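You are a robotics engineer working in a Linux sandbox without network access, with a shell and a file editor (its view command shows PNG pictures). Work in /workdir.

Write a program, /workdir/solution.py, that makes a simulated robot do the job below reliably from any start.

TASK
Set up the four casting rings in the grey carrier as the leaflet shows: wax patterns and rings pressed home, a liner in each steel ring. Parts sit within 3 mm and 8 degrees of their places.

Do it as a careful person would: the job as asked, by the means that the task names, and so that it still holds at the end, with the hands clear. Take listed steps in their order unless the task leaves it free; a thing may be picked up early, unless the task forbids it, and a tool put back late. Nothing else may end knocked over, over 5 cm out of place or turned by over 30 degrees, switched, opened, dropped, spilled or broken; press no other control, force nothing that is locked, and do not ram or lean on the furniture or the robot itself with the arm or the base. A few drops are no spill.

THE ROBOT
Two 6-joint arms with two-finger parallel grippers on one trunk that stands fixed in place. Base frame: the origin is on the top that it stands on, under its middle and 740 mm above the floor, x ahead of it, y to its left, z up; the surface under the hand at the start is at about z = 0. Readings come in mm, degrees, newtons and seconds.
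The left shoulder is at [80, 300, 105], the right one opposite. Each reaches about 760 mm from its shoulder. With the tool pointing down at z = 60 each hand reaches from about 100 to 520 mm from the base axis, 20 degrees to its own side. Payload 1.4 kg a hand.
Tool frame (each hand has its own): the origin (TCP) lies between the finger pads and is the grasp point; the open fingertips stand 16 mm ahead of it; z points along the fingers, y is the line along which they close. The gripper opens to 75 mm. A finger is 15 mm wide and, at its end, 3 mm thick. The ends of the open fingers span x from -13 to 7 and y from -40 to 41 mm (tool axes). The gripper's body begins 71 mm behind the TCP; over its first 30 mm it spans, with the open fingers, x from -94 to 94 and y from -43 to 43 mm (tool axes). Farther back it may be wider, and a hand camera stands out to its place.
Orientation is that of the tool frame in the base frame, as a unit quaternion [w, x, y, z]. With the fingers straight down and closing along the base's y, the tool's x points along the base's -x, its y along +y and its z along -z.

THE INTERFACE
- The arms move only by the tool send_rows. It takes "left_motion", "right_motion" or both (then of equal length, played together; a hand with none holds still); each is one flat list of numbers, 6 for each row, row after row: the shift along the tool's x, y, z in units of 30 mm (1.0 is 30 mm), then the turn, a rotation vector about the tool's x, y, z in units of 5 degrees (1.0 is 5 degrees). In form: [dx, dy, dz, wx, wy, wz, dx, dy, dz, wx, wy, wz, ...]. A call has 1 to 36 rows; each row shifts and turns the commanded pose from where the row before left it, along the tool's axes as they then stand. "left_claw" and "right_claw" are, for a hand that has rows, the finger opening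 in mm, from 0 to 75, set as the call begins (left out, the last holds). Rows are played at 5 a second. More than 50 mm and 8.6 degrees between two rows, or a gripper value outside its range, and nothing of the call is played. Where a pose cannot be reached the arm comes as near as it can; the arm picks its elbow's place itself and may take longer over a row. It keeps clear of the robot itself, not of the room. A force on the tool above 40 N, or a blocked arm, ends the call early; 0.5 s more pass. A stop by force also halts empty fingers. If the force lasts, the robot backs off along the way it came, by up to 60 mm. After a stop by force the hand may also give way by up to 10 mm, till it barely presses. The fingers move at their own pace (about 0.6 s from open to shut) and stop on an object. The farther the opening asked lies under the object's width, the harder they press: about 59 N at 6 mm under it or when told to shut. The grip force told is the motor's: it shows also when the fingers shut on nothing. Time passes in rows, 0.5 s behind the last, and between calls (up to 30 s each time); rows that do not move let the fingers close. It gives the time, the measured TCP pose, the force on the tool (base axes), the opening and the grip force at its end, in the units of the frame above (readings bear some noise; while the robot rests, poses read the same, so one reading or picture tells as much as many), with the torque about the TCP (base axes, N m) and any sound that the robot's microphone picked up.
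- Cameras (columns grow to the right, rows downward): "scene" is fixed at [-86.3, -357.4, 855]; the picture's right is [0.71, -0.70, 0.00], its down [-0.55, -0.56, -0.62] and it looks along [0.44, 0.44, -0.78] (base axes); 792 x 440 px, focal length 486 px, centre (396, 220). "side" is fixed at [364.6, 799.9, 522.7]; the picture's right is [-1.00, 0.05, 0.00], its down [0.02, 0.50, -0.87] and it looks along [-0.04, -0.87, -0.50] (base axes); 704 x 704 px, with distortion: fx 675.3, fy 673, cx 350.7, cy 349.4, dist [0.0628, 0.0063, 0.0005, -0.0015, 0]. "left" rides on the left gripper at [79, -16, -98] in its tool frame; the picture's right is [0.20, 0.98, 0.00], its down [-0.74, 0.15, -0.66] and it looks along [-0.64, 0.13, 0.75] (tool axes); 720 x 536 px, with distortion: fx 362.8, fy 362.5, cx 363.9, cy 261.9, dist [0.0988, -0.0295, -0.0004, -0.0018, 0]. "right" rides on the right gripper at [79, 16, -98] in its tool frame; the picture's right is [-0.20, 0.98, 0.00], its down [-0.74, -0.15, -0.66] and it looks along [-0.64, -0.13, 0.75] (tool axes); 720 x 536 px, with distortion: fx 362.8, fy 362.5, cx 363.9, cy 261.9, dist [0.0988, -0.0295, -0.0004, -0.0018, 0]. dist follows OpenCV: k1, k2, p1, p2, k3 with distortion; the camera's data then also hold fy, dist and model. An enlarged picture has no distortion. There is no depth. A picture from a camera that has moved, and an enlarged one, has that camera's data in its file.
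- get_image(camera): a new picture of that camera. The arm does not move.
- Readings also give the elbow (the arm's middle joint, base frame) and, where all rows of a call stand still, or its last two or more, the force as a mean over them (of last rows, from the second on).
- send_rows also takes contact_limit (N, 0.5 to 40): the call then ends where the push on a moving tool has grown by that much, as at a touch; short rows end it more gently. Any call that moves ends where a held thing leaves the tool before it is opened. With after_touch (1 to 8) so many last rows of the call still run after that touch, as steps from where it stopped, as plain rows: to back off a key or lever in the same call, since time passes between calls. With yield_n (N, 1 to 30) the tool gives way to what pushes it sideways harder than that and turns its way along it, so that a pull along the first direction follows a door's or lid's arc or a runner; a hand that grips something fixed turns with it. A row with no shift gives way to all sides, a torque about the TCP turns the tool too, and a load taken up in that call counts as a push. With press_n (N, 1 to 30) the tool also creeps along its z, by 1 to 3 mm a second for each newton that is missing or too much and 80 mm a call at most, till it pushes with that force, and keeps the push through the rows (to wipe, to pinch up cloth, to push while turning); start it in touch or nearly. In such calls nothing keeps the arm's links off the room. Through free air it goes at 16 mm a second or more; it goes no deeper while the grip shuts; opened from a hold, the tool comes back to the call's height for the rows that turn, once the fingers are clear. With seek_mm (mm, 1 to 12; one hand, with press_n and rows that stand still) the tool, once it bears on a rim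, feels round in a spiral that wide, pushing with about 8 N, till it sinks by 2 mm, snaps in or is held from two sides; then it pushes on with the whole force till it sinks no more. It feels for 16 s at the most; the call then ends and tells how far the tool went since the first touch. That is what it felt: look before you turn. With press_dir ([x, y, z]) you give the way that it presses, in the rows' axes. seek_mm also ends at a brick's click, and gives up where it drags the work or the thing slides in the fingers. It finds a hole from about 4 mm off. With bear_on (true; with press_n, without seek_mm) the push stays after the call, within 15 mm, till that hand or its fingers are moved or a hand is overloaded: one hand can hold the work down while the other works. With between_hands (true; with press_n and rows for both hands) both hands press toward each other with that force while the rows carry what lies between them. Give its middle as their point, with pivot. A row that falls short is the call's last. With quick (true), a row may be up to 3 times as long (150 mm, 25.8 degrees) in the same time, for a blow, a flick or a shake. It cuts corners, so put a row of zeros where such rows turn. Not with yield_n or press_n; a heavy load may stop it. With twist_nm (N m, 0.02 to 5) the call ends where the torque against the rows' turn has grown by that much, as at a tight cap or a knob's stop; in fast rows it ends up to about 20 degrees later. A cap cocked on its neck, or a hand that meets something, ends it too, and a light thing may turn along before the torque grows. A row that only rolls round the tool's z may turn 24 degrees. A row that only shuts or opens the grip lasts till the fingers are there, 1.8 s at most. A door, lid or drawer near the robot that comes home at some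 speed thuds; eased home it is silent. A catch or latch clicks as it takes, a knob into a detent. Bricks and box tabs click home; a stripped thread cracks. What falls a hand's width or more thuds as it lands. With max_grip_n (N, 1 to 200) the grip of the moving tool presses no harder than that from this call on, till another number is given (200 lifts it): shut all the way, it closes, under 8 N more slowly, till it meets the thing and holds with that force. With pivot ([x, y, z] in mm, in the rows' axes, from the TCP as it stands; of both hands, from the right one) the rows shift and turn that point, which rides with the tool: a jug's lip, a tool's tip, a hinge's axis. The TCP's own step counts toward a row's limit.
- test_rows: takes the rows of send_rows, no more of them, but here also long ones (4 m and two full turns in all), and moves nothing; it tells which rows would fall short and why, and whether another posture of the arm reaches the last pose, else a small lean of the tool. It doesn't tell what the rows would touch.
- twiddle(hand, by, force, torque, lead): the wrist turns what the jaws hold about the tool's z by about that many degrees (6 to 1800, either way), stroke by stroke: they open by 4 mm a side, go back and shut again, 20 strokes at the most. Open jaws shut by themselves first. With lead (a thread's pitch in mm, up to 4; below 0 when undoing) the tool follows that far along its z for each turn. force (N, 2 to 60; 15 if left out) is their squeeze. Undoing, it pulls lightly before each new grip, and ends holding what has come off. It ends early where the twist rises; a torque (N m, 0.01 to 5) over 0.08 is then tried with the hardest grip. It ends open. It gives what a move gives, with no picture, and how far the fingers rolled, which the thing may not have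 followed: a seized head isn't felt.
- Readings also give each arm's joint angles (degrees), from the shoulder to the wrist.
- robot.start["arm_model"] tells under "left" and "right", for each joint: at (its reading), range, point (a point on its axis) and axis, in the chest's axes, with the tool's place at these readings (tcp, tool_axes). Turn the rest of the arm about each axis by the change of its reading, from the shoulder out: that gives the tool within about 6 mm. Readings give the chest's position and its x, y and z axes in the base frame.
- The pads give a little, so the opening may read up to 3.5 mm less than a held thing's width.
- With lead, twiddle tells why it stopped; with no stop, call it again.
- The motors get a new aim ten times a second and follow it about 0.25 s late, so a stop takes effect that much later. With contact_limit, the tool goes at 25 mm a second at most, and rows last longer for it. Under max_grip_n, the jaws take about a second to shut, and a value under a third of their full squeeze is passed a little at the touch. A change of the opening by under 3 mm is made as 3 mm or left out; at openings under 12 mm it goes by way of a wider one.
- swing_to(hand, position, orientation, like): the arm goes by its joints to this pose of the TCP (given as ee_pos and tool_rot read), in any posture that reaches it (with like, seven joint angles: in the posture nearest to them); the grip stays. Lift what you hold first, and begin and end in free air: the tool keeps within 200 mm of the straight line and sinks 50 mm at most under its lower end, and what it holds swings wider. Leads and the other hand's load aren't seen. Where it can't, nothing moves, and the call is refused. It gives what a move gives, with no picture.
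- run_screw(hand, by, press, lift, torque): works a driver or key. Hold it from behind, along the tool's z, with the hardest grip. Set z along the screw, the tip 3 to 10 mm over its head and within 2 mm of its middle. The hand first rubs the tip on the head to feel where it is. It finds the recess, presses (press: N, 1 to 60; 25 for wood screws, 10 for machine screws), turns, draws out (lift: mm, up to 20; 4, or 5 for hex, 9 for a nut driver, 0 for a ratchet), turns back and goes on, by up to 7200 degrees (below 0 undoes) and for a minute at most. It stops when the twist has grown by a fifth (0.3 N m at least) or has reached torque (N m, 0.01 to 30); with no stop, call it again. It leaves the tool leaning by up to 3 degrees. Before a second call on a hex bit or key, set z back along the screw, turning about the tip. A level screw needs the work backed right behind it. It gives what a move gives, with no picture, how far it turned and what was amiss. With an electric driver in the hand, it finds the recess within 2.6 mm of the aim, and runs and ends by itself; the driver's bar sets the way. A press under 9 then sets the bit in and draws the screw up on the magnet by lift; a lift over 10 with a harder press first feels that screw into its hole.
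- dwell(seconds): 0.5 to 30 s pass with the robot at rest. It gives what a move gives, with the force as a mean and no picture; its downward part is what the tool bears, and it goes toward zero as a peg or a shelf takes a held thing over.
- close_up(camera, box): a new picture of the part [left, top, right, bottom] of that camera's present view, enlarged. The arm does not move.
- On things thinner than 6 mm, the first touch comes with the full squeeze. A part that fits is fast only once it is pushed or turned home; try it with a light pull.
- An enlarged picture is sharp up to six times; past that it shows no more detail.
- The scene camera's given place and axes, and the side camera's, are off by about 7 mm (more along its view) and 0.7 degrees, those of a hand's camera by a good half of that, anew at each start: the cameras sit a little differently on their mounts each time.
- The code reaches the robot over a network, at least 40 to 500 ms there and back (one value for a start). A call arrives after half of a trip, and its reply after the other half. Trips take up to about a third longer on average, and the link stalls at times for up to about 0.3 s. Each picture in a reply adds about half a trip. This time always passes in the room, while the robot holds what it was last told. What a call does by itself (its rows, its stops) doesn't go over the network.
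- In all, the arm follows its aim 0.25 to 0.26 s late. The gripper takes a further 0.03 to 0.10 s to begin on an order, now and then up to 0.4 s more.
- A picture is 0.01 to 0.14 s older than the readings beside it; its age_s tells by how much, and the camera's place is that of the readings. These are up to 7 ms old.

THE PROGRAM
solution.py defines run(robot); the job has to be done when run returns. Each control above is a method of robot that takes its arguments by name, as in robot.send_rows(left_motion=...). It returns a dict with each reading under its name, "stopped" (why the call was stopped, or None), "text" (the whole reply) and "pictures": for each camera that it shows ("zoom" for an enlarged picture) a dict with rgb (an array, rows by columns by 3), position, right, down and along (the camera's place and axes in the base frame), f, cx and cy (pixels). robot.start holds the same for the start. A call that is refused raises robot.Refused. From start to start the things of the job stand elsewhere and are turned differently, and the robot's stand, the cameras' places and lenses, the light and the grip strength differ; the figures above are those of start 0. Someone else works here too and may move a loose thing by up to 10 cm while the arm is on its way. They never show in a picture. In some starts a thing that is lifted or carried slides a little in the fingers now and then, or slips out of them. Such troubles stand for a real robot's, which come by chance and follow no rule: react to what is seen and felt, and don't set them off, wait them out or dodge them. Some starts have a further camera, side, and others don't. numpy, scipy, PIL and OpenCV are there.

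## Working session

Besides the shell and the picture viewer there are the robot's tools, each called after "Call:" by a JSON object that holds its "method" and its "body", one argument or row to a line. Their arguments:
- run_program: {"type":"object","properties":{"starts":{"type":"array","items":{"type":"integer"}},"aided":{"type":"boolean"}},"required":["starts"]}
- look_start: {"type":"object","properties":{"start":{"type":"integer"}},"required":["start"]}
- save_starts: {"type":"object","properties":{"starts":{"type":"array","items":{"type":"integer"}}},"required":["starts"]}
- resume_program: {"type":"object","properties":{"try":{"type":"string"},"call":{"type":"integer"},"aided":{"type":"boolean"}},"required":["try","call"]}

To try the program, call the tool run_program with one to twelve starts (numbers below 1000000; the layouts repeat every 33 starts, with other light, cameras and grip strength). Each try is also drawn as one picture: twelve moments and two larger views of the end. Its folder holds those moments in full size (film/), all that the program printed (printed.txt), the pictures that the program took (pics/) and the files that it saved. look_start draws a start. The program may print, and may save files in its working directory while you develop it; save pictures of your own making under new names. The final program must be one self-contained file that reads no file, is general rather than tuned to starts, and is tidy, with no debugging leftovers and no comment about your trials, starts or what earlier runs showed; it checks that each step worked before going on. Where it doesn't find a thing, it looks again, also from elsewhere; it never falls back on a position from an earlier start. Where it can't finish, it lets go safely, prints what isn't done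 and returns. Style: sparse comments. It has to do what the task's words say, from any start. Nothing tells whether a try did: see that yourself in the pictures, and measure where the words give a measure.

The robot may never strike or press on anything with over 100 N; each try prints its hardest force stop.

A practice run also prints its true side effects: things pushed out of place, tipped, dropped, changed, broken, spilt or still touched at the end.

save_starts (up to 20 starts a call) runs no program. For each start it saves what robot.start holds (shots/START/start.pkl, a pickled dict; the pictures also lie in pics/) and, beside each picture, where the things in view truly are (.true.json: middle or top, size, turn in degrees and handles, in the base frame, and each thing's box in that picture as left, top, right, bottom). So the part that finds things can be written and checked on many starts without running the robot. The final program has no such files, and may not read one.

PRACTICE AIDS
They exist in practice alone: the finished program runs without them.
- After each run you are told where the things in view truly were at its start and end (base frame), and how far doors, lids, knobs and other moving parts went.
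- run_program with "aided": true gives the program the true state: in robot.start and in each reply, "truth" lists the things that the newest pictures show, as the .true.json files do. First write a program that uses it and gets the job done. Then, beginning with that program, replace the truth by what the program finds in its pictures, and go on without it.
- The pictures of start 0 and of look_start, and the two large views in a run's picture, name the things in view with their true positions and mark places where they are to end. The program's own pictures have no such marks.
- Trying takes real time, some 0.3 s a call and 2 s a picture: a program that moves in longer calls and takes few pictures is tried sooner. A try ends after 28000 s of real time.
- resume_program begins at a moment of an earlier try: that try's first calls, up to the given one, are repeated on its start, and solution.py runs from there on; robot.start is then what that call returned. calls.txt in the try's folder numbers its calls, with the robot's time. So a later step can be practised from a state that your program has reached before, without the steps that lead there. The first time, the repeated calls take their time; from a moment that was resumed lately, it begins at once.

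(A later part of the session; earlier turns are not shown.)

```bash
cd /workdir; cat src/e_world.py
```

```text
# ---------------------------------------------------------------- the room and the ways through it

MAST = np.array([(0, 0, 15, 58)] + [(-.28 * z, 0, z, 42) for z in range(60, 700, 35)], float)
ARM_FOOT = np.array([(60, 300, z, 52) for z in (20, 65)], float)
TIPS, LIMB_BALLS = 24, 14


class World:
    def __init__(self, robot):
        self.robot = robot
        self.arms = [Arm(robot, name) for name in ('left', 'right')]
        self.arms[1].partner, self.arms[0].partner = self.arms
        self.parts, self.leaflets, self.clutter, self.carrier = parts_list(), [], None, None
        self.views, self.in_doubt = [], False

    def loose(self, ignore=()):
        """The parts whose place is known and that no hand holds."""
        return [p for p in self.parts if p.pose is not None and p not in ignore and all(p is not a.held for a in self.arms)]

    def robot_balls(self, arm):
        """All of the robot that does not belong to this arm's moving links."""
        other = arm.partner
        return np.vstack([MAST, ARM_FOOT, ARM_FOOT * [1, -1, 1, 1], other.balls(other.q, other.width, load=False)])

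    def look(self, arm, point=None, half=None):
        other = arm.partner
        fingers = place_balls(other.tool, finger_balls(FINGER_FILLING, other.width))
        return View(arm, np.vstack([self.robot_balls(arm), fingers, arm.balls(arm.q, arm.width)[-LIMB_BALLS:]]), point, half)

    def apart(self, balls, arm, q):
        """The distance between balls and an arm at given joint angles."""
        theirs = arm.balls(q, arm.width)
        mine, theirs = (b[..., np.r_[0:52:5, 52:b.shape[-2]], :] for b in (balls, theirs))
        return (length(mine[..., None, :3] - theirs[:, :3]) - mine[..., None, 3] - theirs[:, 3]).min((-1, -2))

    def room(self, arm, q, width, ignore=(), load=True, alone=False):
        """The least distance between an arm and everything else. Fingertips may touch the table and the carrier."""
        balls = arm.balls(q, width, load)
        p, r = balls[..., :3], balls[..., 3]
        x, y, z = np.moveaxis(p, -1, 0)
        if self.clutter is None:
            gap = np.minimum.reduce([(455 + .5 * z - x) * .89, z - np.clip(60 - .5 * (y + 100), 60, 100), 720 - abs(y)])
        else:
            allowance = np.repeat([20, 4, -6], [TIPS, z.shape[-1] - TIPS - LIMB_BALLS, LIMB_BALLS])
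            gap = np.minimum(z, self.carrier.distance(p)) + allowance
            for thing in [self.clutter] + self.leaflets + self.loose(ignore):
                gap = np.minimum(gap, thing.distance(p))
        body = np.minimum(arm.body_gap(q, balls), arm.zone_gap(q, width)) - arm.shyness
        gap, other = np.minimum((gap - r)[..., :-3].min(-1), body / 2), arm.partner
        return gap if alone else np.minimum(gap, self.apart(balls, other, other.q) - 15 - arm.shyness)

    def margins(self, arm, q, width):
        """The room, and the height over anything that may have been put on the table unseen."""
        balls = arm.balls(q, width)[..., :-5, :]
        return np.stack([self.room(arm, q, width), (balls[..., 2] - balls[..., 3]).min(-1) - 32], -1)

    def route(self, arm, goal, width):
        """Joint waypoints to a goal, with margins that may shrink only near either end."""
        start = arm.q
        ends = np.array([start, goal])
        levers = np.array([500, 500, 400, 280, 220, 150.])
        at_ends = self.margins(arm, ends, width)

        def passable(a, b):
            q = np.linspace(a, b, int(length((b - a) * levers) / 25) + 3)
            away = length((q[:, None] - ends) * levers)[..., None]
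            return (self.margins(arm, q, width) > np.minimum(18, (at_ends - 2 + .1 * away).min(1))).all()

        if passable(start, goal):
            return [goal]
        trees = [[start]], [[goal]]
        for k in range(400):
            t = (k % 2, rng.uniform())[k > 11]
            T = arm.tool_at(start + t * (goal - start))
            q = arm.joints_for(shift(z=rng.uniform(20, 100)) @ T) if k < 12 else \
                start + t * (goal - start) + rng.normal([0, -8, -12, 0, 0, 0], 6 + k / 20) * DEG * [1, 1, 1, 1.5, 1.5, 2]
            q = np.clip(q, arm.low + 3 * DEG, arm.high - 3 * DEG)
            if np.isnan(q).any() or self.margins(arm, q, width).min() < (18, 10)[k % 3 == 2]:
                continue
            found = []
            for tree in trees:
                near = sorted(tree, key=lambda path: length((path[-1] - q) * levers))[:2]
                path = next((path for path in [tree[0]] + near if passable(path[-1], q)), None)
                if path:
                    tree.append(path + [q])
                    found.append(path)
            if len(found) == 2:
                return found[0][1:] + [q] + found[1][::-1]
        raise Setback('no free way')

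    def travel(self, arm, goal, width=None):
        if np.isnan(goal).any():
            raise Setback('out of reach')
        for _ in range(3):
            try:
                return arm.follow(self.route(arm, goal, max(width or 0, arm.width)), width=width, hold=2)
            except Refusal:
                continue
        raise Setback('the arm cannot go there')

    def park(self, arm):
        goal = np.array([55 * arm.side, -25, 5, -12, 0, 0]) * DEG
        if abs(arm.q - goal).max() > 4 * DEG:
            self.travel(arm, goal)

    def sees(self, arm, q, points, width=0.):
        """Which points the camera would see from these joint angles."""
        camera = arm.tool_at(q) @ arm.lens_pose()
        p = apply(inv(camera), points)
        inside = (abs(p[:, 0]) < .85 * p[:, 2]) & (p[:, 1] > -.62 * p[:, 2]) & (p[:, 1] < .25 * p[:, 2])
        own = arm.balls(q, width)
        balls = np.vstack([np.delete(own, np.s_[69:76], 0), self.robot_balls(arm)])
        inside[inside] = ~blocked(camera[:3, 3], points[inside], balls + [0, 0, 0, 2])
        return inside, camera[:3, 3]

    def survey_poses(self, arm, count):
        """Joint angles from which the camera covers this arm's half of the table."""
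        points = grid(np.arange(0, 601, 30), np.arange(-90, 750 if arm.side > 0 else 420, 30) * arm.side, [10.])
        q = rng.uniform([-100, -60, -50, -50, -40, -112], [100, 50, 45, -5, 40, 112], (2500, 6)) * DEG
        T = arm.tool_at(q)
        q = q[(T[:, 2, 3] > 110) & (T[:, 2, 3] < 300) & ((T @ arm.mount)[:, 2, 2] < -.45)]
        q = q[self.room(arm, q, 0) > 30]
        worth = []
        for pose in q:
            seen, eye = self.sees(arm, pose, points)
            reach = length(points - eye)
            worth.append(seen * np.clip((520 - reach) / 150, 0, 1) * np.clip((eye[2] / reach - .5) / .2, 0, 1))
        worth, wanted, chosen = np.array(worth), np.ones(len(points)), []
        for _ in range(count):
            best = (worth @ wanted).argmax()
            wanted *= 1 - .65 * worth[best]
            worth[abs(q - q[best]).max(-1) < 15 * DEG] = 0
            chosen.append(q[best])
        return chosen

    def tour(self, arm, poses):
        """Takes a whole picture at each of the poses."""
        poses, views = list(poses), []
        while poses:
            q = poses.pop(int(length((np.array(poses) - arm.q) * [2, 1, 1, 1, 1, 1]).argmin()))
            try:
                self.travel(arm, q, 0)
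                views.append(self.look(arm))
            except Setback:
                continue
        self.views += views
        return views

    def survey(self):
        self.views = []
        for arm in self.arms:
            self.tour(arm, self.survey_poses(arm, 10 if arm.side > 0 else 7))
            self.park(arm)

    def target_poses(self, arm, point, count, taken):
        """Joint angles that differ as much as may be and all see a point."""
        corners, q = point + grid([-60, 0, 60], [-60, 0, 60], [0]), np.zeros((0, 6))
        for far in (300, 300, 400, 520, 700):
            more = look_poses(arm, point, (.65 * far, far), 4000)
            more = more[arm.tool_at(more)[:, 2, 3] < 280][:500]
            q = np.vstack([q] + [pose for pose in more[self.room(arm, more, 0) > 28]
                                 for seen, eye in [self.sees(arm, pose, corners)]
                                 if seen.all() and eye[2] > .3 * length(eye - point)])
            if len(q) > 4 * count:
                break
        chosen = []
        for _ in range(min(count, len(q))):
            others = np.array(taken + chosen or [arm.q])
            chosen.append(q[length((q[:, None] - others) * [2, 1.5, 1.5, 1, 1, .6]).min(-1).argmax()])
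        return chosen

    def balance(self):
        """Takes each camera's colour cast from the table, and where it sees its own fingertips."""
        points = grid(np.arange(120, 430, 10), np.arange(-280, 300, 10), [0.])
        for arm in self.arms:
            views = [view for view in self.views if view.arm is arm]
            if views:
                samples = [view.sample(view.chroma(), view.project(points))[view.shows(points)] for view in views]
                arm.cast = (np.median(np.vstack(samples), 0) - TABLE_CHROMA).astype(np.float32)
                arm.fingertip = find_fingertip(views)
        for view in self.views:
            view.cache = {}

    def sight_carrier(self, views):
        return [(view, inv(view.pose) @ T) for view in views for T in [find_discs(view)] if T is not None]

    def get_bearings(self):
        """Looks over the whole table and calibrates both arms on the carrier. Gives the carrier's pose."""
        for arm in self.arms:
            arm.swing(np.r_[arm.q[0], 0, 0, -20 * DEG, 0, arm.q[5]])
        for arm in self.arms:
            self.park(arm)
        for _ in range(3):
            self.survey()
            self.balance()
            sightings = self.sight_carrier(self.views)
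            if not sightings:
                continue
            carrier, misses = calibrate(self.arms, sightings)
            for arm in self.arms:
                taken = []
                for count in (3, 8, 4, 4):
                    if sum(view.arm is arm for view, _ in sightings) < 11 or len(taken) < 8:
                        poses = self.target_poses(arm, carrier[:3, 3], count, taken)
                        sightings += self.sight_carrier(self.tour(arm, poses))
                        carrier, misses = calibrate(self.arms, sightings)
                        taken += poses
                self.park(arm)
            if len(misses) > 9 and np.percentile(misses, 80) < 5:
                for view in self.views:
                    view.update()
                return carrier
        raise Setback('the carrier was not found')

    def map_table(self):
        self.carrier = Carrier(self.get_bearings())
        self.leaflets = find_leaflets(self.views)
        self.take_stock(self.parts)

    def remap(self):
        """Looks over the table again, for the carrier and for the parts that are not where they were."""
        for arm in self.arms:
            self.park(arm)
        self.survey()
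        fits = [self.fit_carrier(pose) for pose in (self.carrier.pose, track_carrier(self.views, self.carrier.pose))]
        self.move_carrier(max(fits, key=lambda pair: pair[1])[0])
        mixed_up = any(part.missed for part in self.parts)
        self.take_stock([p for p in self.parts if not p.placed and (mixed_up or p.pose is None or p.is_gone(self.views))])

    def fit_carrier(self, pose):
        self.move_carrier(pose)
        near = sorted(self.views, key=lambda view: length(view.eye - pose[:3, 3]) + 1e3 * ~view.shows(pose[:3, 3]))[:5]
        pose, _ = search(near, self.carrier.shape, pose, pose, [4, 4, .01, 1e-4, 1e-4, .02], self.loose(), 3.)
        note('carrier', pose[:2, 3], support(near, self.carrier.shape, pose, 1.5, self.loose()))
        return pose, support(near, self.carrier.shape, pose, 1.5, self.loose())

    def move_carrier(self, pose):
        for part in self.parts:
            if part.placed:
                part.pose = pose @ inv(self.carrier.pose) @ part.pose
        self.carrier.pose = pose

    def take_stock(self, parts):
        """Maps the clutter and searches the pictures for parts, the plainest first, wherever nothing else is known to be."""
        self.clutter = Clutter(self.views)
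        for part in parts:
            part.pose, part.guesses = None, []
        places = grid(np.arange(-30, 660, 3.), np.arange(-400, 800, 3.), [0.])
        places = places[self.clutter.on_table(places)]
        patterns, grey = [p for p in parts if p.kind == 'pattern'], [p for p in parts if p.colour == 'grey']
        for group in ([p for p in parts if p not in patterns + grey], grey, patterns):
            for thing in [self.carrier] + self.leaflets + [p for p in self.loose() if p.kind != 'pattern']:
                places = places[thing.distance(places + 10 * UP) > 3]
            found = [(score, part, T) for part in group
                     for score, T in candidates(self.views, part, places, self.carrier.pose[:3, 3]) if score > .18]
            for _, part, T in sorted(found, key=lambda entry: -entry[0]):
                centre = apply(T, part.middle)
                taken = any(p.distance(centre * [1, 1, .5]) < 3 for p in self.loose([part]) if p.kind != 'pattern')
                if not taken and all(length(centre - apply(guess, part.middle)) > 20 for guess in part.guesses):
                    part.guesses.append(T)
                    part.pose = part.guesses[0]
        for part in parts:
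            part.guesses = part.guesses[1:4]
        note('found', [(p.name, None if p.pose is None else p.centre, len(p.guesses)) for p in parts])
        self.clutter.explain([self.carrier] + self.leaflets + self.loose())
        self.views = []

    def viewpoints(self, arm, point, size, subject):
        """Joint angles from which the camera sees around a point, the rays to the camera, and how good each view is."""
        q, eyes, around = [], [], point + grid([-size, 0, size], [-size, 0, size], [0])
        for near, far in ((150, 250), (220, 340), (320, 520)):
            more = look_poses(arm, point, (near, far), 5000, (-60, 35))[:700]
            for pose in more[self.margins(arm, more, 0).min(-1) > 14][:250]:
                seen, eye = self.sees(arm, pose, around)
                if seen.sum() > 7:
                    q, eyes = q + [pose], eyes + [eye]
            if len(q) > 25:
                break
        if not q:
            raise Setback('it cannot be seen')
        eyes = np.array(eyes)
        rays = around + unit(eyes[:, None] - around) * np.arange(20, 260, 9.)[:, None, None, None]
        hidden = np.any([thing.distance(rays) < 2 for thing in self.leaflets + self.loose(subject) + [self.clutter]], (0, 1))
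        return np.array(q), eyes, -length(eyes - point) / 600 - 1.5 * hidden.mean(-1)

    def two_sides(self, point, size, subject):
        """Brings a camera to two places from which it sees a point well, and yields its arm at each."""
        arm = min(self.arms, key=lambda arm: length(arm.shoulder[:3, 3] - point))
        self.park(arm.partner)
        q, eyes, worth = self.viewpoints(arm, point, size, subject)
        rays = unit(eyes - point)
        first = (worth + rays[:, 2] - length(q - arm.q) / 15).argmax()
        second = (worth + length(np.cross(rays, rays[first])) + .6 * rays[:, 2] - length(q - q[first]) / 12).argmax()
        for k in (first, second):
            self.travel(arm, q[k], 0)
            yield arm
```

```bash
cd /workdir; sed -n 1,380p src/f_job.py
```

```text
# ---------------------------------------------------------------- planning

PAD = np.array([0., 0., 9.])
SPINS = np.arange(0, 360, 10) * DEG
INFEASIBLE = -99
# The height in a part's own frame at which it is gripped; a pattern may also be taken by its ball, to move it aside.
GRIP = {'base': 15.5, 'pattern': 32, 'ring': 36, 'liner': 42}
BALL = 18.5
# Heights over the table: a part's foot once home, the mouth that it enters, its foot on arrival and when let go.
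SEAT = {'base': 8.4, 'pattern': 20.1, 'ring': 13.9, 'liner': 13.9}
MOUTH = {'base': 14, 'pattern': 30.4, 'ring': 25.4, 'liner': 67.9}
ARRIVAL = {'base': 40, 'pattern': 56, 'ring': 72, 'liner': 88}
RELEASE = {'base': 8.4, 'pattern': 23.6, 'ring': 17, 'liner': 63.4}
# How far over its seat a part's foot may stand for a push from above to take it home.
PROUD = {'base': 4, 'pattern': 7.5, 'ring': 7, 'liner': 42}

Grip = namedtuple('Grip', 'height girth opening')
Plan = namedtuple('Plan', 'worth arm tool hold grip move')


def usual_grip(part, clearance=9):
    return Grip(GRIP[part.kind], 2 * part.shape.radius, min(75, 2 * (part.shape.radius + clearance)))


def fingertip_height(tools, opening):
    tips = place_balls(tools, finger_balls(FINGER, opening))
    return (tips[..., 2] - tips[..., 3]).min(-1)


def grasps(part, pose, grip, floor=0):
    """Tool poses that take a part, the part's pose in the tool for each, and how much each is disliked."""
    by_ball = grip.height == BALL
    pad = np.array([1 if by_ball else -3, 0, 12]) if part.kind == 'pattern' else PAD
    if lean(pose) < 40 * DEG:
        tilts = {'base': (0, 15, 30), 'pattern': (0, 20, 40), 'ring': (0, 15, 30, 45), 'liner': (0, 15, 30)}[part.kind]
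        yaws, tilts = grid(SPINS, np.unique(np.outer([-1, 1], tilts))).T
        tools = tool_pose(grip.height * UP, yaws, tilts * DEG) @ shift(*-pad)
        # Fingertips that reach lower than this would jam between a base and its pocket.
        tools = pose @ shift(z=np.maximum(8.5 - fingertip_height(tools, grip.girth), 0)) @ tools
        return tools, inv(tools) @ pose, abs(tilts) / 5 + 25 * abs(tools[:, 2, 1])
    if lean(pose) > 150 * DEG:
        yaws, tilts = grid(SPINS, (-45, -30, 30, 45)).T
        tools = tool_pose(apply(pose, grip.height * UP), yaws, tilts * DEG) @ shift(*-pad)
        return tools, inv(tools) @ pose, abs(tilts) / 8
    ends, tilts = pose[None], (-45, -30, -15, 0, 15, 30, 34, 38, 42, 46)
    if part.kind in ('ring', 'liner'):
        ends, tilts = np.array([pose, pose @ shift(z=part.shape.height) @ turn(X, np.pi)]), tilts[3:]
    end, way, tilt, roll = grid(range(len(ends)), (1, -1), tilts, (0, -15, 15)).T
    ends, points = ends[end], apply(ends[end], grip.height * UP)
    yaws = np.arctan2(way * ends[:, 1, 2], way * ends[:, 0, 2])
    tools = tool_pose(points, yaws, way * tilt * DEG, roll * DEG) @ shift(*-pad)
    costs = 9. * (roll != 0)
    if part.kind == 'pattern':
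        level = np.maximum(points[:, 2] - (5.7 if by_ball else 14), floor) + .7
        tools[:, 2, 3] += level - fingertip_height(tools, grip.opening - 8)
        stem_hidden = np.maximum(tilt + 51 - lean(pose) / DEG, 0)
        costs = 2.2 * costs + (abs(tilt) / 8 if by_ball else stem_hidden / 3)
    return tools, inv(tools) @ ends, costs


def pressing_width(part):
    """The opening at which the fingertips bear on a part's crowns or on either side of its rim."""
    if part.kind == 'pattern':
        return max(0, 2 * part.shape.crowns[0, 0] - 4)
    inner, outer = part.shape.solids[0, :2]
    return inner + outer - (5 if part.kind == 'liner' else 3)


class Planner(World):
    def holder(self, part):
        """The thing that a part goes into."""
        kind = 'ring' if part.kind == 'liner' else 'base'
        return self.carrier if part.kind == 'base' else next(p for p in self.parts if (p.kind, p.pocket) == (kind, part.pocket))

    def seat(self, part):
        return shift(*apply(self.carrier.pose, (*POCKETS[part.pocket], 0))[:2], SEAT[part.kind])

    def mouth(self, part):
        return np.r_[self.seat(part)[:2, 3], MOUTH[part.kind]]

    def pocket_mates(self, part):
        return [p for p in self.parts if p.pocket == part.pocket and (p.placed or p is part)]

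    def ease(self, arm, tools, width, ignore, least, rises=(0, 25, 55)):
        """The room that an arm has while it comes down to each tool pose, marked down for poses that have failed."""
        q = np.array([arm.joints_for(shift(z=rise) @ tools) for rise in rises])
        ease = np.minimum((arm.slack(q).min(0) / DEG - 3) * 2, 15)
        ok = ease > max(least, 0)
        for poses in q:
            if ok.any():
                ease[ok] = np.minimum(ease[ok], self.room(arm, poses[ok], width, ignore, False, True))
                ok &= ease > least
        if ok.any():
            for tool in arm.subject.tried[-5:]:
                ease -= 5 * (length(untwist(inv(tool) @ tools) / np.repeat([50, 25 * DEG], 3)) < 1)
        return np.where(ok, ease, INFEASIBLE)

    def fitting_ease(self, arm, part, tools, least=0):
        return self.ease(arm, tools, 2 * part.shape.radius + 10, [part, self.holder(part)], least, (0, 30, 65))

    def fitting(self, arm, part, in_hand, least=0):
        """The best tool pose for setting a held part into its seat, and the room there."""
        tools = shift(*self.seat(part)[:2, 3], RELEASE[part.kind]) @ turn(Z, SPINS) @ inv(in_hand)
        ease, q = self.fitting_ease(arm, part, tools, least), np.nan_to_num(arm.joints_for(tools))
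        lever = apply(inv(arm.shoulder @ frames(q)[0]), self.mouth(part))[:, 0]
        ease = np.where(ease > INFEASIBLE, ease - np.maximum(220 - lever, 0) / 12, ease)
        k = (ease - 2 * abs(q[:, 4])).argmax()
        return tools[k], ease[k]

    def pressing(self, part):
        """The arm, the tool pose and the point of the tool for pressing on a part in its seat."""
        yaws, tilts = grid(SPINS, [0, -12, 12, -25, 25]).T
        tips = np.c_[1 - 4.5 * np.sign(tilts), 0 * tilts, 16 + 0 * tilts]
        tools = tool_pose(apply(self.seat(part), part.shape.height * UP), yaws, tilts * DEG) @ shift(*-tips.T)
        ease = np.array([self.ease(arm, tools, pressing_width(part), self.pocket_mates(part), 0, (-5, 30)) for arm in self.arms])
        if ease.max() == INFEASIBLE:
            raise Setback('no room to press on it')
        worth = ease - abs(tilts) / 3 - [length(np.nan_to_num(arm.joints_for(tools)) * [1, 0, 0, 0, 0, 2]) for arm in self.arms]
        if part.kind == 'pattern':
            crowns = part.shape.crowns @ part.pose[:3, :3].T
            fingertips = np.multiply.outer([-1, 1], part.shape.crowns[0, 0] * tools[:, None, :2, 1])
            worth -= 4 * length(fingertips - (crowns - crowns.mean(0))[:, :2]).min((0, 2))
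        side, k = np.unravel_index(worth.argmax(), worth.shape)
        return self.arms[side], tools[k], tips[k]

    def taking_ease(self, arm, part, tools, grip, least):
        """Like ease, for fingers that must also have nothing else between them as they shut."""
        ease = self.ease(arm, tools, grip.opening, [] if grip.height == BALL else [part], least)
        ok = ease > INFEASIBLE
        ease[ok] = np.where(self.ease(arm, tools[ok], grip.girth, [part], least - 1, [0]) > INFEASIBLE, ease[ok], INFEASIBLE)
        return ease

    def direct_plan(self, part, pose, grip, known, floor=0, most=np.inf):
        """The best way of taking a part from a pose straight to its seat."""
        tools, holds, costs = grasps(part, pose, grip, floor)
        plans = []
        for arm in self.arms:
            ease = np.full(len(tools), float(INFEASIBLE))
            for k in np.flatnonzero((costs < most) & (holds[:, 2, 2] < -.45)):
                key = arm.name, *np.round(holds[k, :3, 2] * 20), np.round(inv(holds[k])[2, 3])
                if key not in known:
                    known[key] = self.fitting(arm, part, holds[k], 2.5)[1]
                ease[k] = known[key]
            ok = ease > INFEASIBLE
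            ease[ok] = np.minimum(ease[ok], self.taking_ease(arm, part, tools[ok], grip, 2.5))
            plans += [Plan(ease[k] - costs[k] + 5, arm, tools[k], holds[k], grip, None) for k in np.flatnonzero(ease > INFEASIBLE)]
        return max(plans, key=lambda plan: plan.worth, default=Plan(INFEASIBLE, *[None] * 5))

    def plan_with(self, part, grip, aside, leeway):
        """The best plan for a grip. It may be only a move on the table, to where the part can be taken better."""
        over_carrier = self.carrier.distance(apply(part.pose, [grip.height * UP]) * [1, 1, 0])[0] < 0
        floor, known = 14 * over_carrier, {}
        direct = not (aside or part.overturned or grip.height == BALL)
        best = self.direct_plan(part, part.pose, grip, known, floor, np.inf if direct else 0)
        if best.worth < 14:
            tools, holds, costs = grasps(part, part.pose, grip, floor)
            takes = [(arm, self.taking_ease(arm, part, tools, grip, 1 - leeway) - costs - 15) for arm in self.arms]
            for move in self.free_moves(part):
                if best.worth > max(worth.max() for _, worth in takes) + 14:
                    break
                after = max(self.direct_plan(part, move @ part.pose, usual_grip(part), known, most=8).worth - 5, -12)
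                for arm, worth in takes:
                    k = np.flatnonzero(worth + after > best.worth)
                    both = np.minimum(worth[k], self.ease(arm, move @ tools[k], grip.opening, [part], 1) - costs[k] - 15)
                    for j, value in zip(k, both + after):
                        if value > best.worth:
                            best = Plan(value, arm, tools[j], holds[j], grip, move)
        return best

    def plan(self, part, aside, leeway):
        """How to take a part, or None. With leeway the fingers may brush against things."""
        grips = [usual_grip(part), usual_grip(part, 4.5)]
        if part.kind == 'pattern' and lean(part.pose) > 40 * DEG:
            flat = abs(lean(part.pose) - lean(part.rests[0])) < 15 * DEG and part.underside < 4
            grips.insert(2 if flat else 0, Grip(BALL, 8, 17))
        if part.kind == 'base' and part.overturned:
            grips = [grip._replace(height=9) for grip in grips]
        for grip in grips:
            plan = self.plan_with(part, grip, aside, leeway)
            if plan.arm:
                note('plan', part.name, 'worth %.1f' % plan.worth, plan.arm.name, 'tilt %.0f' % (lean(plan.tool @ DOWN) / DEG), 'roll %.0f' % (np.arcsin(plan.tool[2, 1]) / DEG), plan.move is not None, grip, leeway)
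                return plan
        return None

    def free_moves(self, part):
        """Moves that bring a part to a free place on the table. An overturned part is tipped back on the way."""
        places = np.c_[rng.uniform([170, -200], [440, 330], (3000, 2)), np.zeros(3000)]
        places[:, 1] += max(0, self.carrier.pose[1, 3] - 200)
        things = [self.carrier, self.clutter] + self.leaflets + self.loose([part])
        room = np.min([thing.distance(places + z * UP) for thing in things for z in (10, 30)], 0)
        places = places[(room > part.shape.radius + 28) & self.clutter.on_table(places)][:240]
        moves = shift(*places.T) @ turn(Z, rng.uniform(0, 2 * np.pi, len(places))) @ shift(*-part.centre[:2])
        if part.overturned:
            top = part.pose[:3, 2] + rng.normal(size=(len(moves), 3)) * (lean(part.pose) > 150 * DEG)
            goals = rng.uniform(lean(part.rests[0]), (55 if part.kind == 'base' else 105) * DEG, (len(moves), 1))
            angles = np.minimum(lean(part.pose) - goals, rng.uniform(85, 100, goals.shape) * DEG)
            tips = twist(np.c_[0 * top, unit(np.cross(top, UP)) * angles])
            moves = moves @ shift(*part.centre) @ tips @ shift(*-part.centre)
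        return shift(z=np.clip(part.underside, 0, 2) - part.lowest(moves @ part.pose)) @ moves


# ---------------------------------------------------------------- the job

class Job(Planner):
    def leads(self, part):
        """Yields poses near which a loose part may be: as known, as a new look over the table gives, then in the pockets."""
        for again in (False, True):
            if again:
                part.pose = None
                self.remap()
            if part.pose is not None:
                yield part.pose
            while part.guesses:
                yield part.guesses.pop(0)
        for pocket in sorted(POCKETS, key=lambda pocket: pocket != part.pocket):
            yield self.carrier.pose @ shift(*POCKETS[pocket], SEAT[part.kind])

    def is_possible(self, views, part, rivals):
        """Whether a part can lie at its pose: in its own colour, and inside neither the table, the carrier nor a rival."""
        floor = POCKET_FLOOR if self.carrier.distance(part.centre[None] * [1, 1, 0])[0] < -15 else 0
        if part.kind == 'liner' and self.stands(part) and not self.is_lined(views, part):
            return False
        return part.underside > floor - 5 and part.shows_colour(views) \
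            and all(rival.distance(part.centre[None])[0] > -2 for rival in rivals)

    def inspect(self, part):
        """Looks from two sides for a part, at its pose and around it. Gives a score, the likeliest pose and the pictures."""
        point, others = part.centre, self.loose([part])
        views = [self.look(arm, point, 60 if part.kind == 'pattern' else 80) for arm in self.two_sides(point, 22, [part])]
        self.clutter.carve(views)
        part.pose, score = measure(views, part, part.pose, others + [self.carrier])
        show('inspect', views, part, part.pose, score, part.centre, lean(part.pose) / DEG, part.underside)
        rivals = [p for p in others if p.placed and p.kind == part.kind]
        found = [(score * self.is_possible(views, part, rivals), part.pose, views)]
        if found[0][0] < (.7 if part.kind == 'base' else .55):
            resting = candidates(views, part, point * [1, 1, 0] + grid(*[np.arange(-60, 61, 3.)] * 2, [0]), point)
            starts = [(.04, T) for _, T in sorted(resting, key=lambda pair: -pair[0])[:2]]
            starts += [(.04 if part.kind == 'pattern' else .1, T) for T in anywhere(views, part, point)]
            if part.kind == 'base':
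                starts += [(.1, T @ shift(z=17) @ turn(X, np.pi)) for _, T in starts]
            for doubt, part.pose in starts:
                for _ in range(2):
                    part.pose, score = measure(views, part, part.pose, others + [self.carrier])
                show('around', views, part, part.pose, score, doubt, part.centre, lean(part.pose) / DEG, part.underside)
                if self.is_possible(views, part, rivals + [p for p in others if not p.placed]):
                    found.append((score - doubt, part.pose, views))
        return max(found, key=lambda entry: entry[0])

    def locate(self, part):
        """Finds and measures a loose part and its close neighbours. The more often it has failed, the longer it looks."""
        score, pose, views = 0, None, None
        for part.pose in self.leads(part):
            try:
                score, pose, views = max((score, pose, views), self.inspect(part), key=lambda entry: entry[0])
            except Setback as reason:
                note('cannot inspect', reason)
            if score > min(.45 + .04 * part.tries, .62):
                break
        part.missed = score < .42
        if part.missed:
            part.pose, part.tries = None, part.tries + 1
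            raise Setback('it was not found')
        part.pose, part.guesses = pose, part.guesses if score < .62 else []
        part.placed = part.doubted = self.stands(part)
        if abs(part.underside) < 4:
            part.pose = shift(z=-part.underside) @ pose
        self.clutter.explain([part])
        for other in self.loose([part]):
            near = [T for T in [other.pose] + other.guesses if length(apply(T, other.middle) - part.centre) < 50]
            if near and not other.placed:
                pose, score = measure(views, other, near[0], self.loose([other]))
                show('neighbour', views, other, pose, score, apply(pose, other.middle), lean(pose) / DEG)
                other.pose = pose if score > .45 else other.pose

    def pick(self, part, plan):
        arm, grip = plan.arm, plan.grip
        part.pose, part.snapped, part.presses = plan.tool @ plan.hold, False, 0
        arm.subject.tried.append(plan.tool)
        self.park(arm.partner)
        self.travel(arm, arm.joints_for(shift(z=55) @ plan.tool), grip.opening)
        view = self.look(arm, part.centre, 32 if part.kind == 'pattern' else 52)
        pose, score = search([view], part.shape, part.pose, shift(*part.centre), [2, 2, .7, .01, .01, .03],
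                             self.loose([part]), 2.)
        show('pregrasp', [view], part, pose, score)
        if score < .36:
            raise Setback('it has moved')
        tool = shift(*(apply(pose, part.middle) - part.centre) * [1, 1, part.kind != 'pattern']) @ plan.tool
        part.pose = pose
        arm.line_up(tool, PAD, 7, 1.)
        rest = arm.lower(PAD, apply(tool, PAD)[2])
        note('grasp miss', untwist(inv(tool) @ arm.tool) * [1, 1, 1, 57, 57, 57], rest)
        if rest > 5:
            raise Setback('the fingers met something')
        arm.grip(0, 2 if part.soft else 14 if part.kind == 'pattern' else 30)
        arm.play([arm.aim], hold=2)
        note('width', arm.width, grip.girth)
        if not (1 - part.give) * grip.girth < arm.width < grip.girth + 2.5:
            raise Setback('the grip missed it')
        arm.held, arm.in_hand, arm.taken_at = part, inv(arm.tool) @ part.pose, arm.tool
        arm.in_hand[1, 3] -= apply(arm.in_hand, grip.height * UP)[1]
        arm.rise(55)
        if part.kind != 'pattern':
            view = self.look(arm, apply(arm.tool @ arm.in_hand, part.middle), 45)
            self.in_fingers(arm, [view], arm.tool, np.array([2, 1, 2, .03, .06, .03]))

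    def in_fingers(self, arm, views, tool, spread):
        """Measures the held part, which may have slid in the fingers."""
        part = arm.held
        if part.soft:
            across = np.r_[arm.in_hand[1, :2], 0, 0]
            part.squash = np.eye(4) - np.outer(across, across) * max(0, 1 - (arm.width + 1.3) / 2 / part.shape.radius)
        start, pivot = tool @ arm.in_hand @ part.squash, tool @ shift(*apply(arm.in_hand, GRIP[part.kind] * UP))
        pose, score = search(views, part.shape, start, pivot, spread, self.loose(), 1.3)
        if score < .68:
            slid = search(views, part.shape, start, pivot, np.maximum(spread, [4, 1, 4, .04, .14, .04]), self.loose(), 2.5)
            pose, score = slid if slid[1] > score + .05 else (pose, score)
        if score < .4:
            swung = hunt(views, part.shape, start, pivot, [6, 2, 6, .08, .3, .08], self.loose())
            pose, score = swung if swung[1] > score + .1 else (pose, score)
        pose = pose @ inv(part.squash)
        show('held', views, part, pose, score, untwist(inv(pivot) @ pose @ inv(arm.in_hand) @ inv(tool) @ pivot) * [1, 1, 1, 57, 57, 57], screens=self.loose())
        if score < .3:
            raise Setback('it cannot be made out in the fingers')
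        arm.in_hand, part.pose = inv(tool) @ pose, pose

    def assembly(self):
        """The carrier with the rims of the parts that are home in it."""
        rims = [(*POCKETS[p.pocket], SEAT[p.kind] + z, r) for p in self.parts if p.done and p.kind in ('base', 'ring')
                for _, _, z, r in p.shape.circles if z == p.shape.walls[0][3]]
        return Shape(circles=self.carrier.shape.circles[4:] + rims, lines=self.carrier.shape.lines)

    def anchored(self, arm, part, height):
        """A picture of a part's place, its camera set right by the thing that the part goes into.

        Where the hand hides that, its surroundings or the last correction from close by serve; failing both it gives None.
        """
        def register(view, shape, pose, before, doubts, screens, tilt):
            found = []
            for doubt in doubts:
                spread = np.array([2, 2, 2, tilt, tilt, .005]) * doubt
                seen, score = search([view], shape, shift(*before) @ pose, shift(*before + mouth), spread, screens, 1 + .5 * doubt)
                found.append((score - .04 * doubt, score, apply(seen @ inv(pose), mouth) - mouth))
                if score > .65:
                    break
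            return max(found, key=lambda entry: entry[0])[1:]

        holder, mouth = self.holder(part), self.mouth(part)
        view = self.look(arm, mouth + height * UP, 62 if part.kind == 'base' else 48)
        screens, tilt = self.loose([holder]) + [self.carrier] * (part.kind != 'base'), .003 if part.kind == 'base' else .015
        if arm.held or arm.partner.held:
            screens.append(part)
        known = arm.anchor is not None and length(arm.anchor.eye - view.eye) < 50
        before = arm.anchor.offset if known else np.zeros(3)
        score, offset = register(view, holder.shape, holder.pose, before, (.4, 1, 3)[not known:], screens, tilt)
        if score < .55 and part.kind != 'base':
            around, rough = register(self.look(arm, mouth, 100), self.assembly(), self.carrier.pose, before, (1, 3),
                                     screens + [holder], .004)
            note('around', around, rough, 'own', score, offset)
            if around > .5:
                known, before = True, rough
                score, offset = register(view, holder.shape, holder.pose, before, (.4,), screens, tilt)
        view.sure = score > .38
        view.offset = offset if view.sure else before
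        self.in_doubt |= length(view.offset) > 11
        show('anchor', [view], holder, shift(*view.offset) @ holder.pose, score, view.offset, screens=screens)
        view.pose = shift(*-view.offset) @ view.pose
        arm.anchor = view if view.sure or known else None
        return arm.anchor

    def trusted(self, views, part):
        """The anchored pictures. If none shows the thing that a part goes into, that is to be looked for again."""
        views, holder = [view for view in views if view], self.holder(part)
        if not any(view.sure for view in views):
            self.in_doubt = True
            if holder is not self.carrier:
                holder.done, holder.doubted = False, True
            raise Setback('its place is not where it was')
        return views
```

```bash
cd /workdir; sed -n 380,720p src/f_job.py
```

```text
        return views

    def call_witness(self, arm, part, tool):
        """Brings the other hand's camera to where it sees from the side how a part is set in. Gives its arm, or None."""
        other, mouth = arm.partner, self.mouth(part)
        hover = shift(z=mouth[2] - RELEASE[part.kind] + 5) @ tool
        try:
            q, eyes, worth = self.viewpoints(other, mouth, 14, self.pocket_mates(part))
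            rays = unit(mouth - eyes)
            worth += length(np.cross(rays, unit(mouth - (hover @ arm.mount)[:3, 3]))) - 1.5 * abs(rays[:, 2] + .55)
            hand = np.vstack([place_balls(hover, finger_balls(FINGER_FILLING, arm.width)),
                              arm.balls(arm.joints_for(hover), arm.width, load=False)]) + [0, 0, 0, 2]
            foot = mouth + grid([-.8, 0, .8], [-.8, 0, .8], [0, 1]) * [part.shape.radius, part.shape.radius, 22]
            worth -= [2 * blocked(eye, foot, hand).mean() for eye in eyes]
            for rise in (0, 35, 65):
                gap = self.apart(other.balls(q, 0), arm, arm.joints_for(shift(z=rise) @ tool))
                worth[~(gap > 35 + arm.shyness)] = INFEASIBLE
            if worth.max() > INFEASIBLE:
                self.travel(other, q[worth.argmax()], 0)
                note('witness', eyes[worth.argmax()] - mouth, worth.max())
                return other
        except Setback:
            pass
        return None

    def sight(self, arm, witness, height=5, spread=(1.2, 1, 1.2, .02, .03, .02)):
        """Measures the held part against its place. Gives the shift from the pictures to the arm's reckoning."""
        part = arm.held
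        part.pose = arm.tool @ arm.in_hand
        views = self.trusted([self.anchored(each, part, height) for each in (arm, witness) if each], part)
        if views[0].arm is not arm:
            raise Setback('the hand does not see its place')
        self.in_fingers(arm, views, shift(*-views[0].offset) @ arm.tool, spread)
        return views[0].offset

    def upright(self, arm, place):
        """The tool pose nearest to the present one that holds the part upright at a place."""
        axis = (arm.tool @ arm.in_hand)[:3, 2]
        tool = twist(np.r_[0, 0, 0, unit(np.cross(axis, UP)) * np.arccos(min(axis[2], 1))]) @ arm.tool
        return shift(*place - (tool @ arm.in_hand)[:3, 3]) @ tool

    def hold_over(self, arm, witness, place, height):
        """Lines the held part up at a height over a place, by what the cameras see."""
        tolerance = .7 if arm.held.snaps else .45
        for _ in range(5):
            offset = self.sight(arm, witness)
            foot, goal = arm.in_hand[:3, 3], self.upright(arm, place + offset)
            if self.fitting_ease(arm, arm.held, shift(*-offset) @ goal[None], -4)[0] == INFEASIBLE:
                raise Setback('it has turned in the fingers')
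            note('off hover', untwist(inv(arm.hover(goal, foot, height) @ arm.in_hand) @ arm.tool @ arm.in_hand) * [1, 1, 1, 57, 57, 57])
            if arm.line_up(goal, foot, height, tolerance + .15, tries=0) and lean(arm.held.pose) < 3 * DEG:
                break
            arm.line_up(goal, foot, height, tolerance)
        return offset

    def ease_off_rim(self, arm):
        """Moves a held part that has caught on a rim toward its low side, which is already inside."""
        foot = arm.in_hand[:3, 3]
        goal = apply(arm.tool, foot) + 2 * unit(arm.held.pose[:3, 2] * [1, 1, 0])
        arm.settle(foot, goal, np.diag([1, 1, .6]), .8, arm.tool, 2)

    def enter(self, arm, witness):
        """Lowers the held part into its place as far as it may be let go."""
        part = arm.held
        mouth, bias = self.mouth(part), np.zeros(3)
        # The foot comes down along an arc, which crosses the axis at the first of these depths and ends at the second.
        crossing, depth = {'base': (0, 5), 'pattern': (2.5, 6.8), 'ring': (1.5, 4), 'liner': (.5, 4.5)}[part.kind]
        for _ in range(6):
            offset = self.hold_over(arm, witness, mouth + bias - crossing * UP, crossing + (3 if part.kind == 'liner' else 4.5))
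            arm.lower(arm.in_hand[:3, 3], mouth[2] + offset[2] - depth)
            note('lowered', apply(arm.tool, arm.in_hand[:3, 3]) - offset - mouth)
            offset = self.sight(arm, witness)
            miss = part.pose[:3, 3] - mouth
            note('seen at', miss, lean(part.pose) / DEG)
            if part.kind in ('base', 'liner') and lean(part.pose) > 3 * DEG:
                self.ease_off_rim(arm)
                offset = self.sight(arm, witness)
                miss = part.pose[:3, 3] - mouth
                note('seen at', miss, 'after easing', lean(part.pose) / DEG)
            if part.kind == 'liner':
                inside = miss[2] < -2 and length(miss[:2]) < 1.6 and lean(part.pose) < 6 * DEG
            else:
                inside = miss[2] < (-1 if part.kind == 'base' else 2.5 - depth) and length(miss[:2]) < 3.5
            if inside or part.snapped:
                if part.kind == 'ring' and not part.snapped:
                    arm.glide(self.upright(arm, offset + [*mouth[:2], RELEASE['ring']]), step=6)
                    part.pose = shift(*-offset) @ arm.tool @ arm.in_hand
                return
            if part.kind == 'liner':
                bias[:2] = np.clip(bias - .6 * miss, -1.2, 1.2)[:2]
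            arm.rise(max(mouth[2] + 5 - part.pose[2, 3], 4))
        raise Setback('it does not go in')

    def insert(self, arm):
        part = arm.held
        x, y = self.seat(part)[:2, 3]
        for _ in range(3):
            tool, ease = self.fitting(arm, part, arm.in_hand)
            note('fitting', ease, 'tilt %.0f' % (lean(tool @ DOWN) / DEG))
            if ease == INFEASIBLE:
                raise Setback('no room for the hand')
            self.park(arm.partner)
            self.travel(arm, arm.joints_for(shift(z=ARRIVAL[part.kind] - RELEASE[part.kind]) @ tool))
            witness = self.call_witness(arm, part, tool) if part.kind != 'base' else None
            part.tried.append(tool)
            offset = self.sight(arm, witness, 22, (2, 1, 2, .06, .06, .06))
            if self.fitting_ease(arm, part, self.upright(arm, [x, y, RELEASE[part.kind]])[None], -1) > INFEASIBLE:
                break
        if part.kind == 'ring':
            arm.glide(self.upright(arm, offset + [x, y, ARRIVAL['ring'] - 8]))
        arm.glide(arm.hover(self.upright(arm, offset + self.mouth(part)), arm.in_hand[:3, 3], 6))
        self.enter(arm, witness)
        part.placed, part.doubted, part.tried = True, False, []
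        self.let_go(arm)

    def let_go(self, arm):
        width = arm.width
        if arm.held:
            width = 2 * arm.held.shape.radius if arm.held.soft else width
            arm.held.squash, arm.held = np.eye(4), None
        width = min(75, width + 13)
        arm.grip(width, 200)
        if arm.width < width - 7:
            note('jammed', arm.width, width)
            arm.grip(arm.width)
            arm.rise(5)
            arm.grip(width)
        arm.rise(60)

    def set_down(self, arm, tool):
        """Lays the held part on the table."""
        part = arm.held
        self.travel(arm, arm.joints_for(shift(z=55) @ tool))
        arm.glide(shift(z=5) @ tool)
        arm.lower(PAD, apply(tool, PAD)[2])
        note('set down', (apply(arm.tool, PAD) - apply(tool, PAD))[2])
        part.pose = shift(z=tool[2, 3] - arm.tool[2, 3]) @ arm.tool @ arm.in_hand
        self.let_go(arm)

    def is_lined(self, views, liner):
        """Whether a steel ring is dull inside. A bare one mirrors the colour of its base."""
        seat = self.seat(liner)
        wall = apply(seat, ((liner.shape.radius - 1.5) * spokes(24)[0] + np.arange(20, 47, 3)[:, None, None] * UP).reshape(-1, 3))
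        samples = []
        for view in views:
            top = wall + (view.eye - wall) * (MOUTH['liner'] - wall[:, 2:]) / (view.eye[2] - wall[:, 2:])
            seen = view.shows(wall) & (length((top - seat[:3, 3])[:, :2]) < liner.shape.radius - 2.5)
            samples += list(view.sample(view.chroma(), view.project(wall[seen])) - view.arm.cast)
        note('lined', len(samples), np.median(samples, 0) if samples else None)
        return len(samples) > 10 and length(np.median(samples, 0)) < .4

    def askew(self, views, part):
        """The likeliest pose of a part that leans on the rim of what it goes into."""
        heading, tilt, depth = grid(SPINS, np.arange(0, 56, 4) * DEG, np.arange(0, 25, 4)).T
        r = 2 if part.kind == 'pattern' else part.shape.radius
        poses = shift(*self.mouth(part)) @ turn(Z, heading) @ shift(r + 1) @ turn(Y, tilt) @ shift(-r, 0, -depth)
        poses = poses[depth * np.cos(tilt) < MOUTH[part.kind] - SEAT[part.kind] + 1]
        return best_spin(views, part, poses[likeness(views, part, poses, 2.5).argmax()])

    def stands(self, part):
        """Whether a part stands in its place, so that a push from above would take it home."""
        miss = part.pose[:3, 3] - self.seat(part)[:3, 3]
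        return length(miss[:2]) < 3 and miss[2] < PROUD[part.kind] and lean(part.pose) < (15 if part.kind == 'pattern' else 9) * DEG

    def review(self, views, part):
        """Measures a part that was put in its place. Tells whether it stands there."""
        seat, screens = self.seat(part), self.loose([part]) + [self.carrier]
        pivot = shift(*self.mouth(part) - 4 * UP)
        narrow = np.array([.7, .7, 1.5, .09, .09, .15] if part.kind == 'pattern' else [.7, .7, 1.5, .04, .04, .001])
        wide = np.maximum(narrow * 2, [2, 2, 4, .1, .1, 0])
        starts = [best_spin(views, part, seat, screens), shift(z=seat[2, 3] + 1 - part.pose[2, 3]) @ part.pose]
        if part.kind == 'liner':
            starts = [seat] if self.is_lined(views, part) else []
        found = [search(views, part.shape, start, pivot, narrow, screens, 1.3) for start in starts]
        if part.kind == 'liner' or max(score for _, score in found) < .62:
            pose, score = hunt(views, part.shape, self.askew(views, part), pivot, wide, screens)
            found.append((pose, score - .03))
        pose, score = max(found, key=lambda pair: pair[1])
        show('review', views, part, pose, score, pose[:3, 3] - seat[:3, 3], lean(pose) / DEG, np.array([f[1] for f in found]) * 100, screens=screens)
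        if score > .4:
            part.pose = pose
        return score > .4 and self.stands(part)

    def examine(self, part):
        """Looks at a part's place from two sides. A part that is not in it counts as loose again."""
        sides = self.two_sides(self.mouth(part), 20, self.pocket_mates(part))
        views = self.trusted([self.anchored(arm, part, 12) for arm in sides], part)
        if not any(self.review(views, part) for _ in range(2)):
            part.placed = False
            raise Setback('it does not stand in its place')

    def is_home(self, part, tolerance=1.):
        above, straight = part.pose[2, 3] - SEAT[part.kind], lean(part.pose) < 3.5 * DEG * tolerance
        if part.snaps:
            return part.snapped or part.presses > 2 and straight and above < .7
        return straight and above < 2.2 * tolerance

    def come_over(self, part):
        """Brings a hand over a part in its place, ready to press on it."""
        arm, tool, tip = self.pressing(part)
        self.park(arm.partner)
        self.travel(arm, arm.joints_for(shift(z=18 + part.pose[2, 3] - SEAT[part.kind]) @ tool), pressing_width(part))
        return arm, tool, tip, self.anchored(arm, part, 12)

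    def press_home(self, part):
        """Presses on a part with the fingertips, harder each time until it is heard to snap in."""
        arm, tool, tip, view = self.come_over(part)
        part.tried.append(tool)
        if not view:
            raise Setback('its place cannot be seen from above')
        top, centred = part.shape.height * UP, shift(*view.offset) @ tool
        goal = shift(*apply(part.pose, top) - apply(self.seat(part), top)) @ centred
        arm.line_up(goal, tip, 4, .6)
        arm.lower(tip, apply(goal, tip)[2] + .5)
        note('touch', apply(arm.tool, tip) - apply(goal, tip))
        track = []
        for force in (9, 17, 25, 33) if part.snaps else (4 if part.kind == 'liner' else 10,):
            track.append(apply(arm.tool, tip) - apply(centred, tip))
            sunk, slid = min(track[-1][2], 1), length((track[-1] - track[:2][-1])[:2])
            if sunk < -4 or slid > 4.5 or part.snapped:
                break
            arm.press(shift(z=(sunk - 1.5) * part.snaps) @ centred, tip, force)
        part.presses += 1
        arm.glide(shift(z=18) @ goal)
        arm.rise(30)

    def secure(self, part):
        """Checks a part in its place, and presses on it unless it is home."""
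        doubted, part.doubted = part.doubted, True
        if not part.snapped:
            view = None if doubted else self.come_over(part)[3]
            if not (view and self.review([view], part) and (part.snaps or self.is_home(part, .8))):
                self.examine(part)
        if not self.is_home(part):
            self.press_home(part)
            if not part.snapped:
                self.examine(part)
            if not self.is_home(part):
                raise Setback('it did not go home')
        part.pose = self.seat(part) @ turn(Z, np.arctan2(part.pose[1, 0], part.pose[0, 0]))
        part.done, part.doubted = True, False

    def carry(self, part, aside=False):
        """Takes a part to its place, or to a free spot from where it can be taken better."""
        self.locate(part)
        if part.placed:
            return
        plan = self.plan(part, aside, 0)
        neighbours = [p for p in self.loose([part]) if not p.placed and length(p.centre - part.centre) < 110]
        if not plan and neighbours and not aside and part.cleared < 3:
            part.cleared += 1
            return self.carry(min(neighbours, key=lambda p: length(p.centre - part.centre)), True)
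        plan = plan or self.plan(part, aside, 4) or self.plan(part, aside, 9)
        if not plan:
            raise Setback('no way to take it')
        self.pick(part, plan)
        if plan.move is None:
            self.insert(plan.arm)
        else:
            self.set_down(plan.arm, plan.move @ plan.arm.taken_at)

    def install(self, part):
        for arm in self.arms:
            arm.subject = part
        if self.in_doubt:
            self.remap()
            self.in_doubt = False
        for _ in range(3):
            if not part.placed:
                self.carry(part)
        if not part.placed:
            raise Setback('it cannot be taken the right way')
        self.secure(part)
        for arm in self.arms:
            arm.shyness = 0

    def put_back(self, arm):
        """Lays the held part on the table, by choice where it was taken."""
        part = arm.held
        arm.rise(np.clip(80 - (arm.tool @ arm.in_hand)[2, 3], 5, 70))
        part.pose = arm.taken_at @ arm.in_hand
        tools = np.vstack([[shift(z=max(0, -part.underside))], self.free_moves(part)]) @ arm.taken_at
        worth = self.ease(arm, tools, arm.width + 13, [part], -3) + rng.uniform(0, 2, len(tools))
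        worth[0] += 8 if part.underside < 4 else -20
        arm.subject.tried.append(tools[worth.argmax()])
        self.set_down(arm, tools[worth.argmax()])

    def free_hands(self):
        """Puts down what a hand holds and lifts the hands clear."""
        for _ in range(4):
            for arm in sorted(self.arms, key=lambda arm: bool(arm.held)):
                try:
                    if arm.held and arm.width < 1:
                        part, arm.held = arm.held, None
                        part.pose, part.squash = shift(*arm.tool[:2, 3]) @ part.rests[0], np.eye(4)
                    if arm.held:
                        self.put_back(arm)
                    elif arm.tool[2, 3] < 75:
                        self.let_go(arm)
                    self.park(arm)
                except (Setback, self.robot.Refused) as reason:
                    note('free hands', arm.name, reason)

    def next_part(self):
        """The next part by the leaflet. One that keeps failing waits for the others of its step, unless it is in their way."""
        def rank(part):
            in_the_way = part.tries and part.pose is not None and not part.placed and self.carrier.distance(part.centre[None])[0] < 20
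            return list(SEAT).index(part.kind), -1 if in_the_way else part.tries // 2

        due = [part for k, part in enumerate(self.parts) if not part.done and part.tries < 9
               and all(p.done for p in self.parts[:k] if p.pocket == part.pocket)]
        return min(due, key=rank, default=None)

    def work(self):
        for part in iter(self.next_part, None):
            try:
                checkpoint(self, part)
                self.install(part)
            except (Setback, self.robot.Refused) as reason:
                note('SETBACK', part.name, reason)
                part.trouble, part.tries = str(reason), part.tries + 1
                self.free_hands()
            if any(arm.held for arm in self.arms):
                raise Setback('a part cannot be put down')


def run(robot):
    job = Job(robot)
    try:
        job.map_table()
        job.work()
    except (Setback, robot.Refused) as reason:
        print('Stopped early:', reason)
    job.free_hands()
    for part in job.parts:
        if not part.done:
            print(f'Not done: the {part.name} ({part.trouble}).')
```

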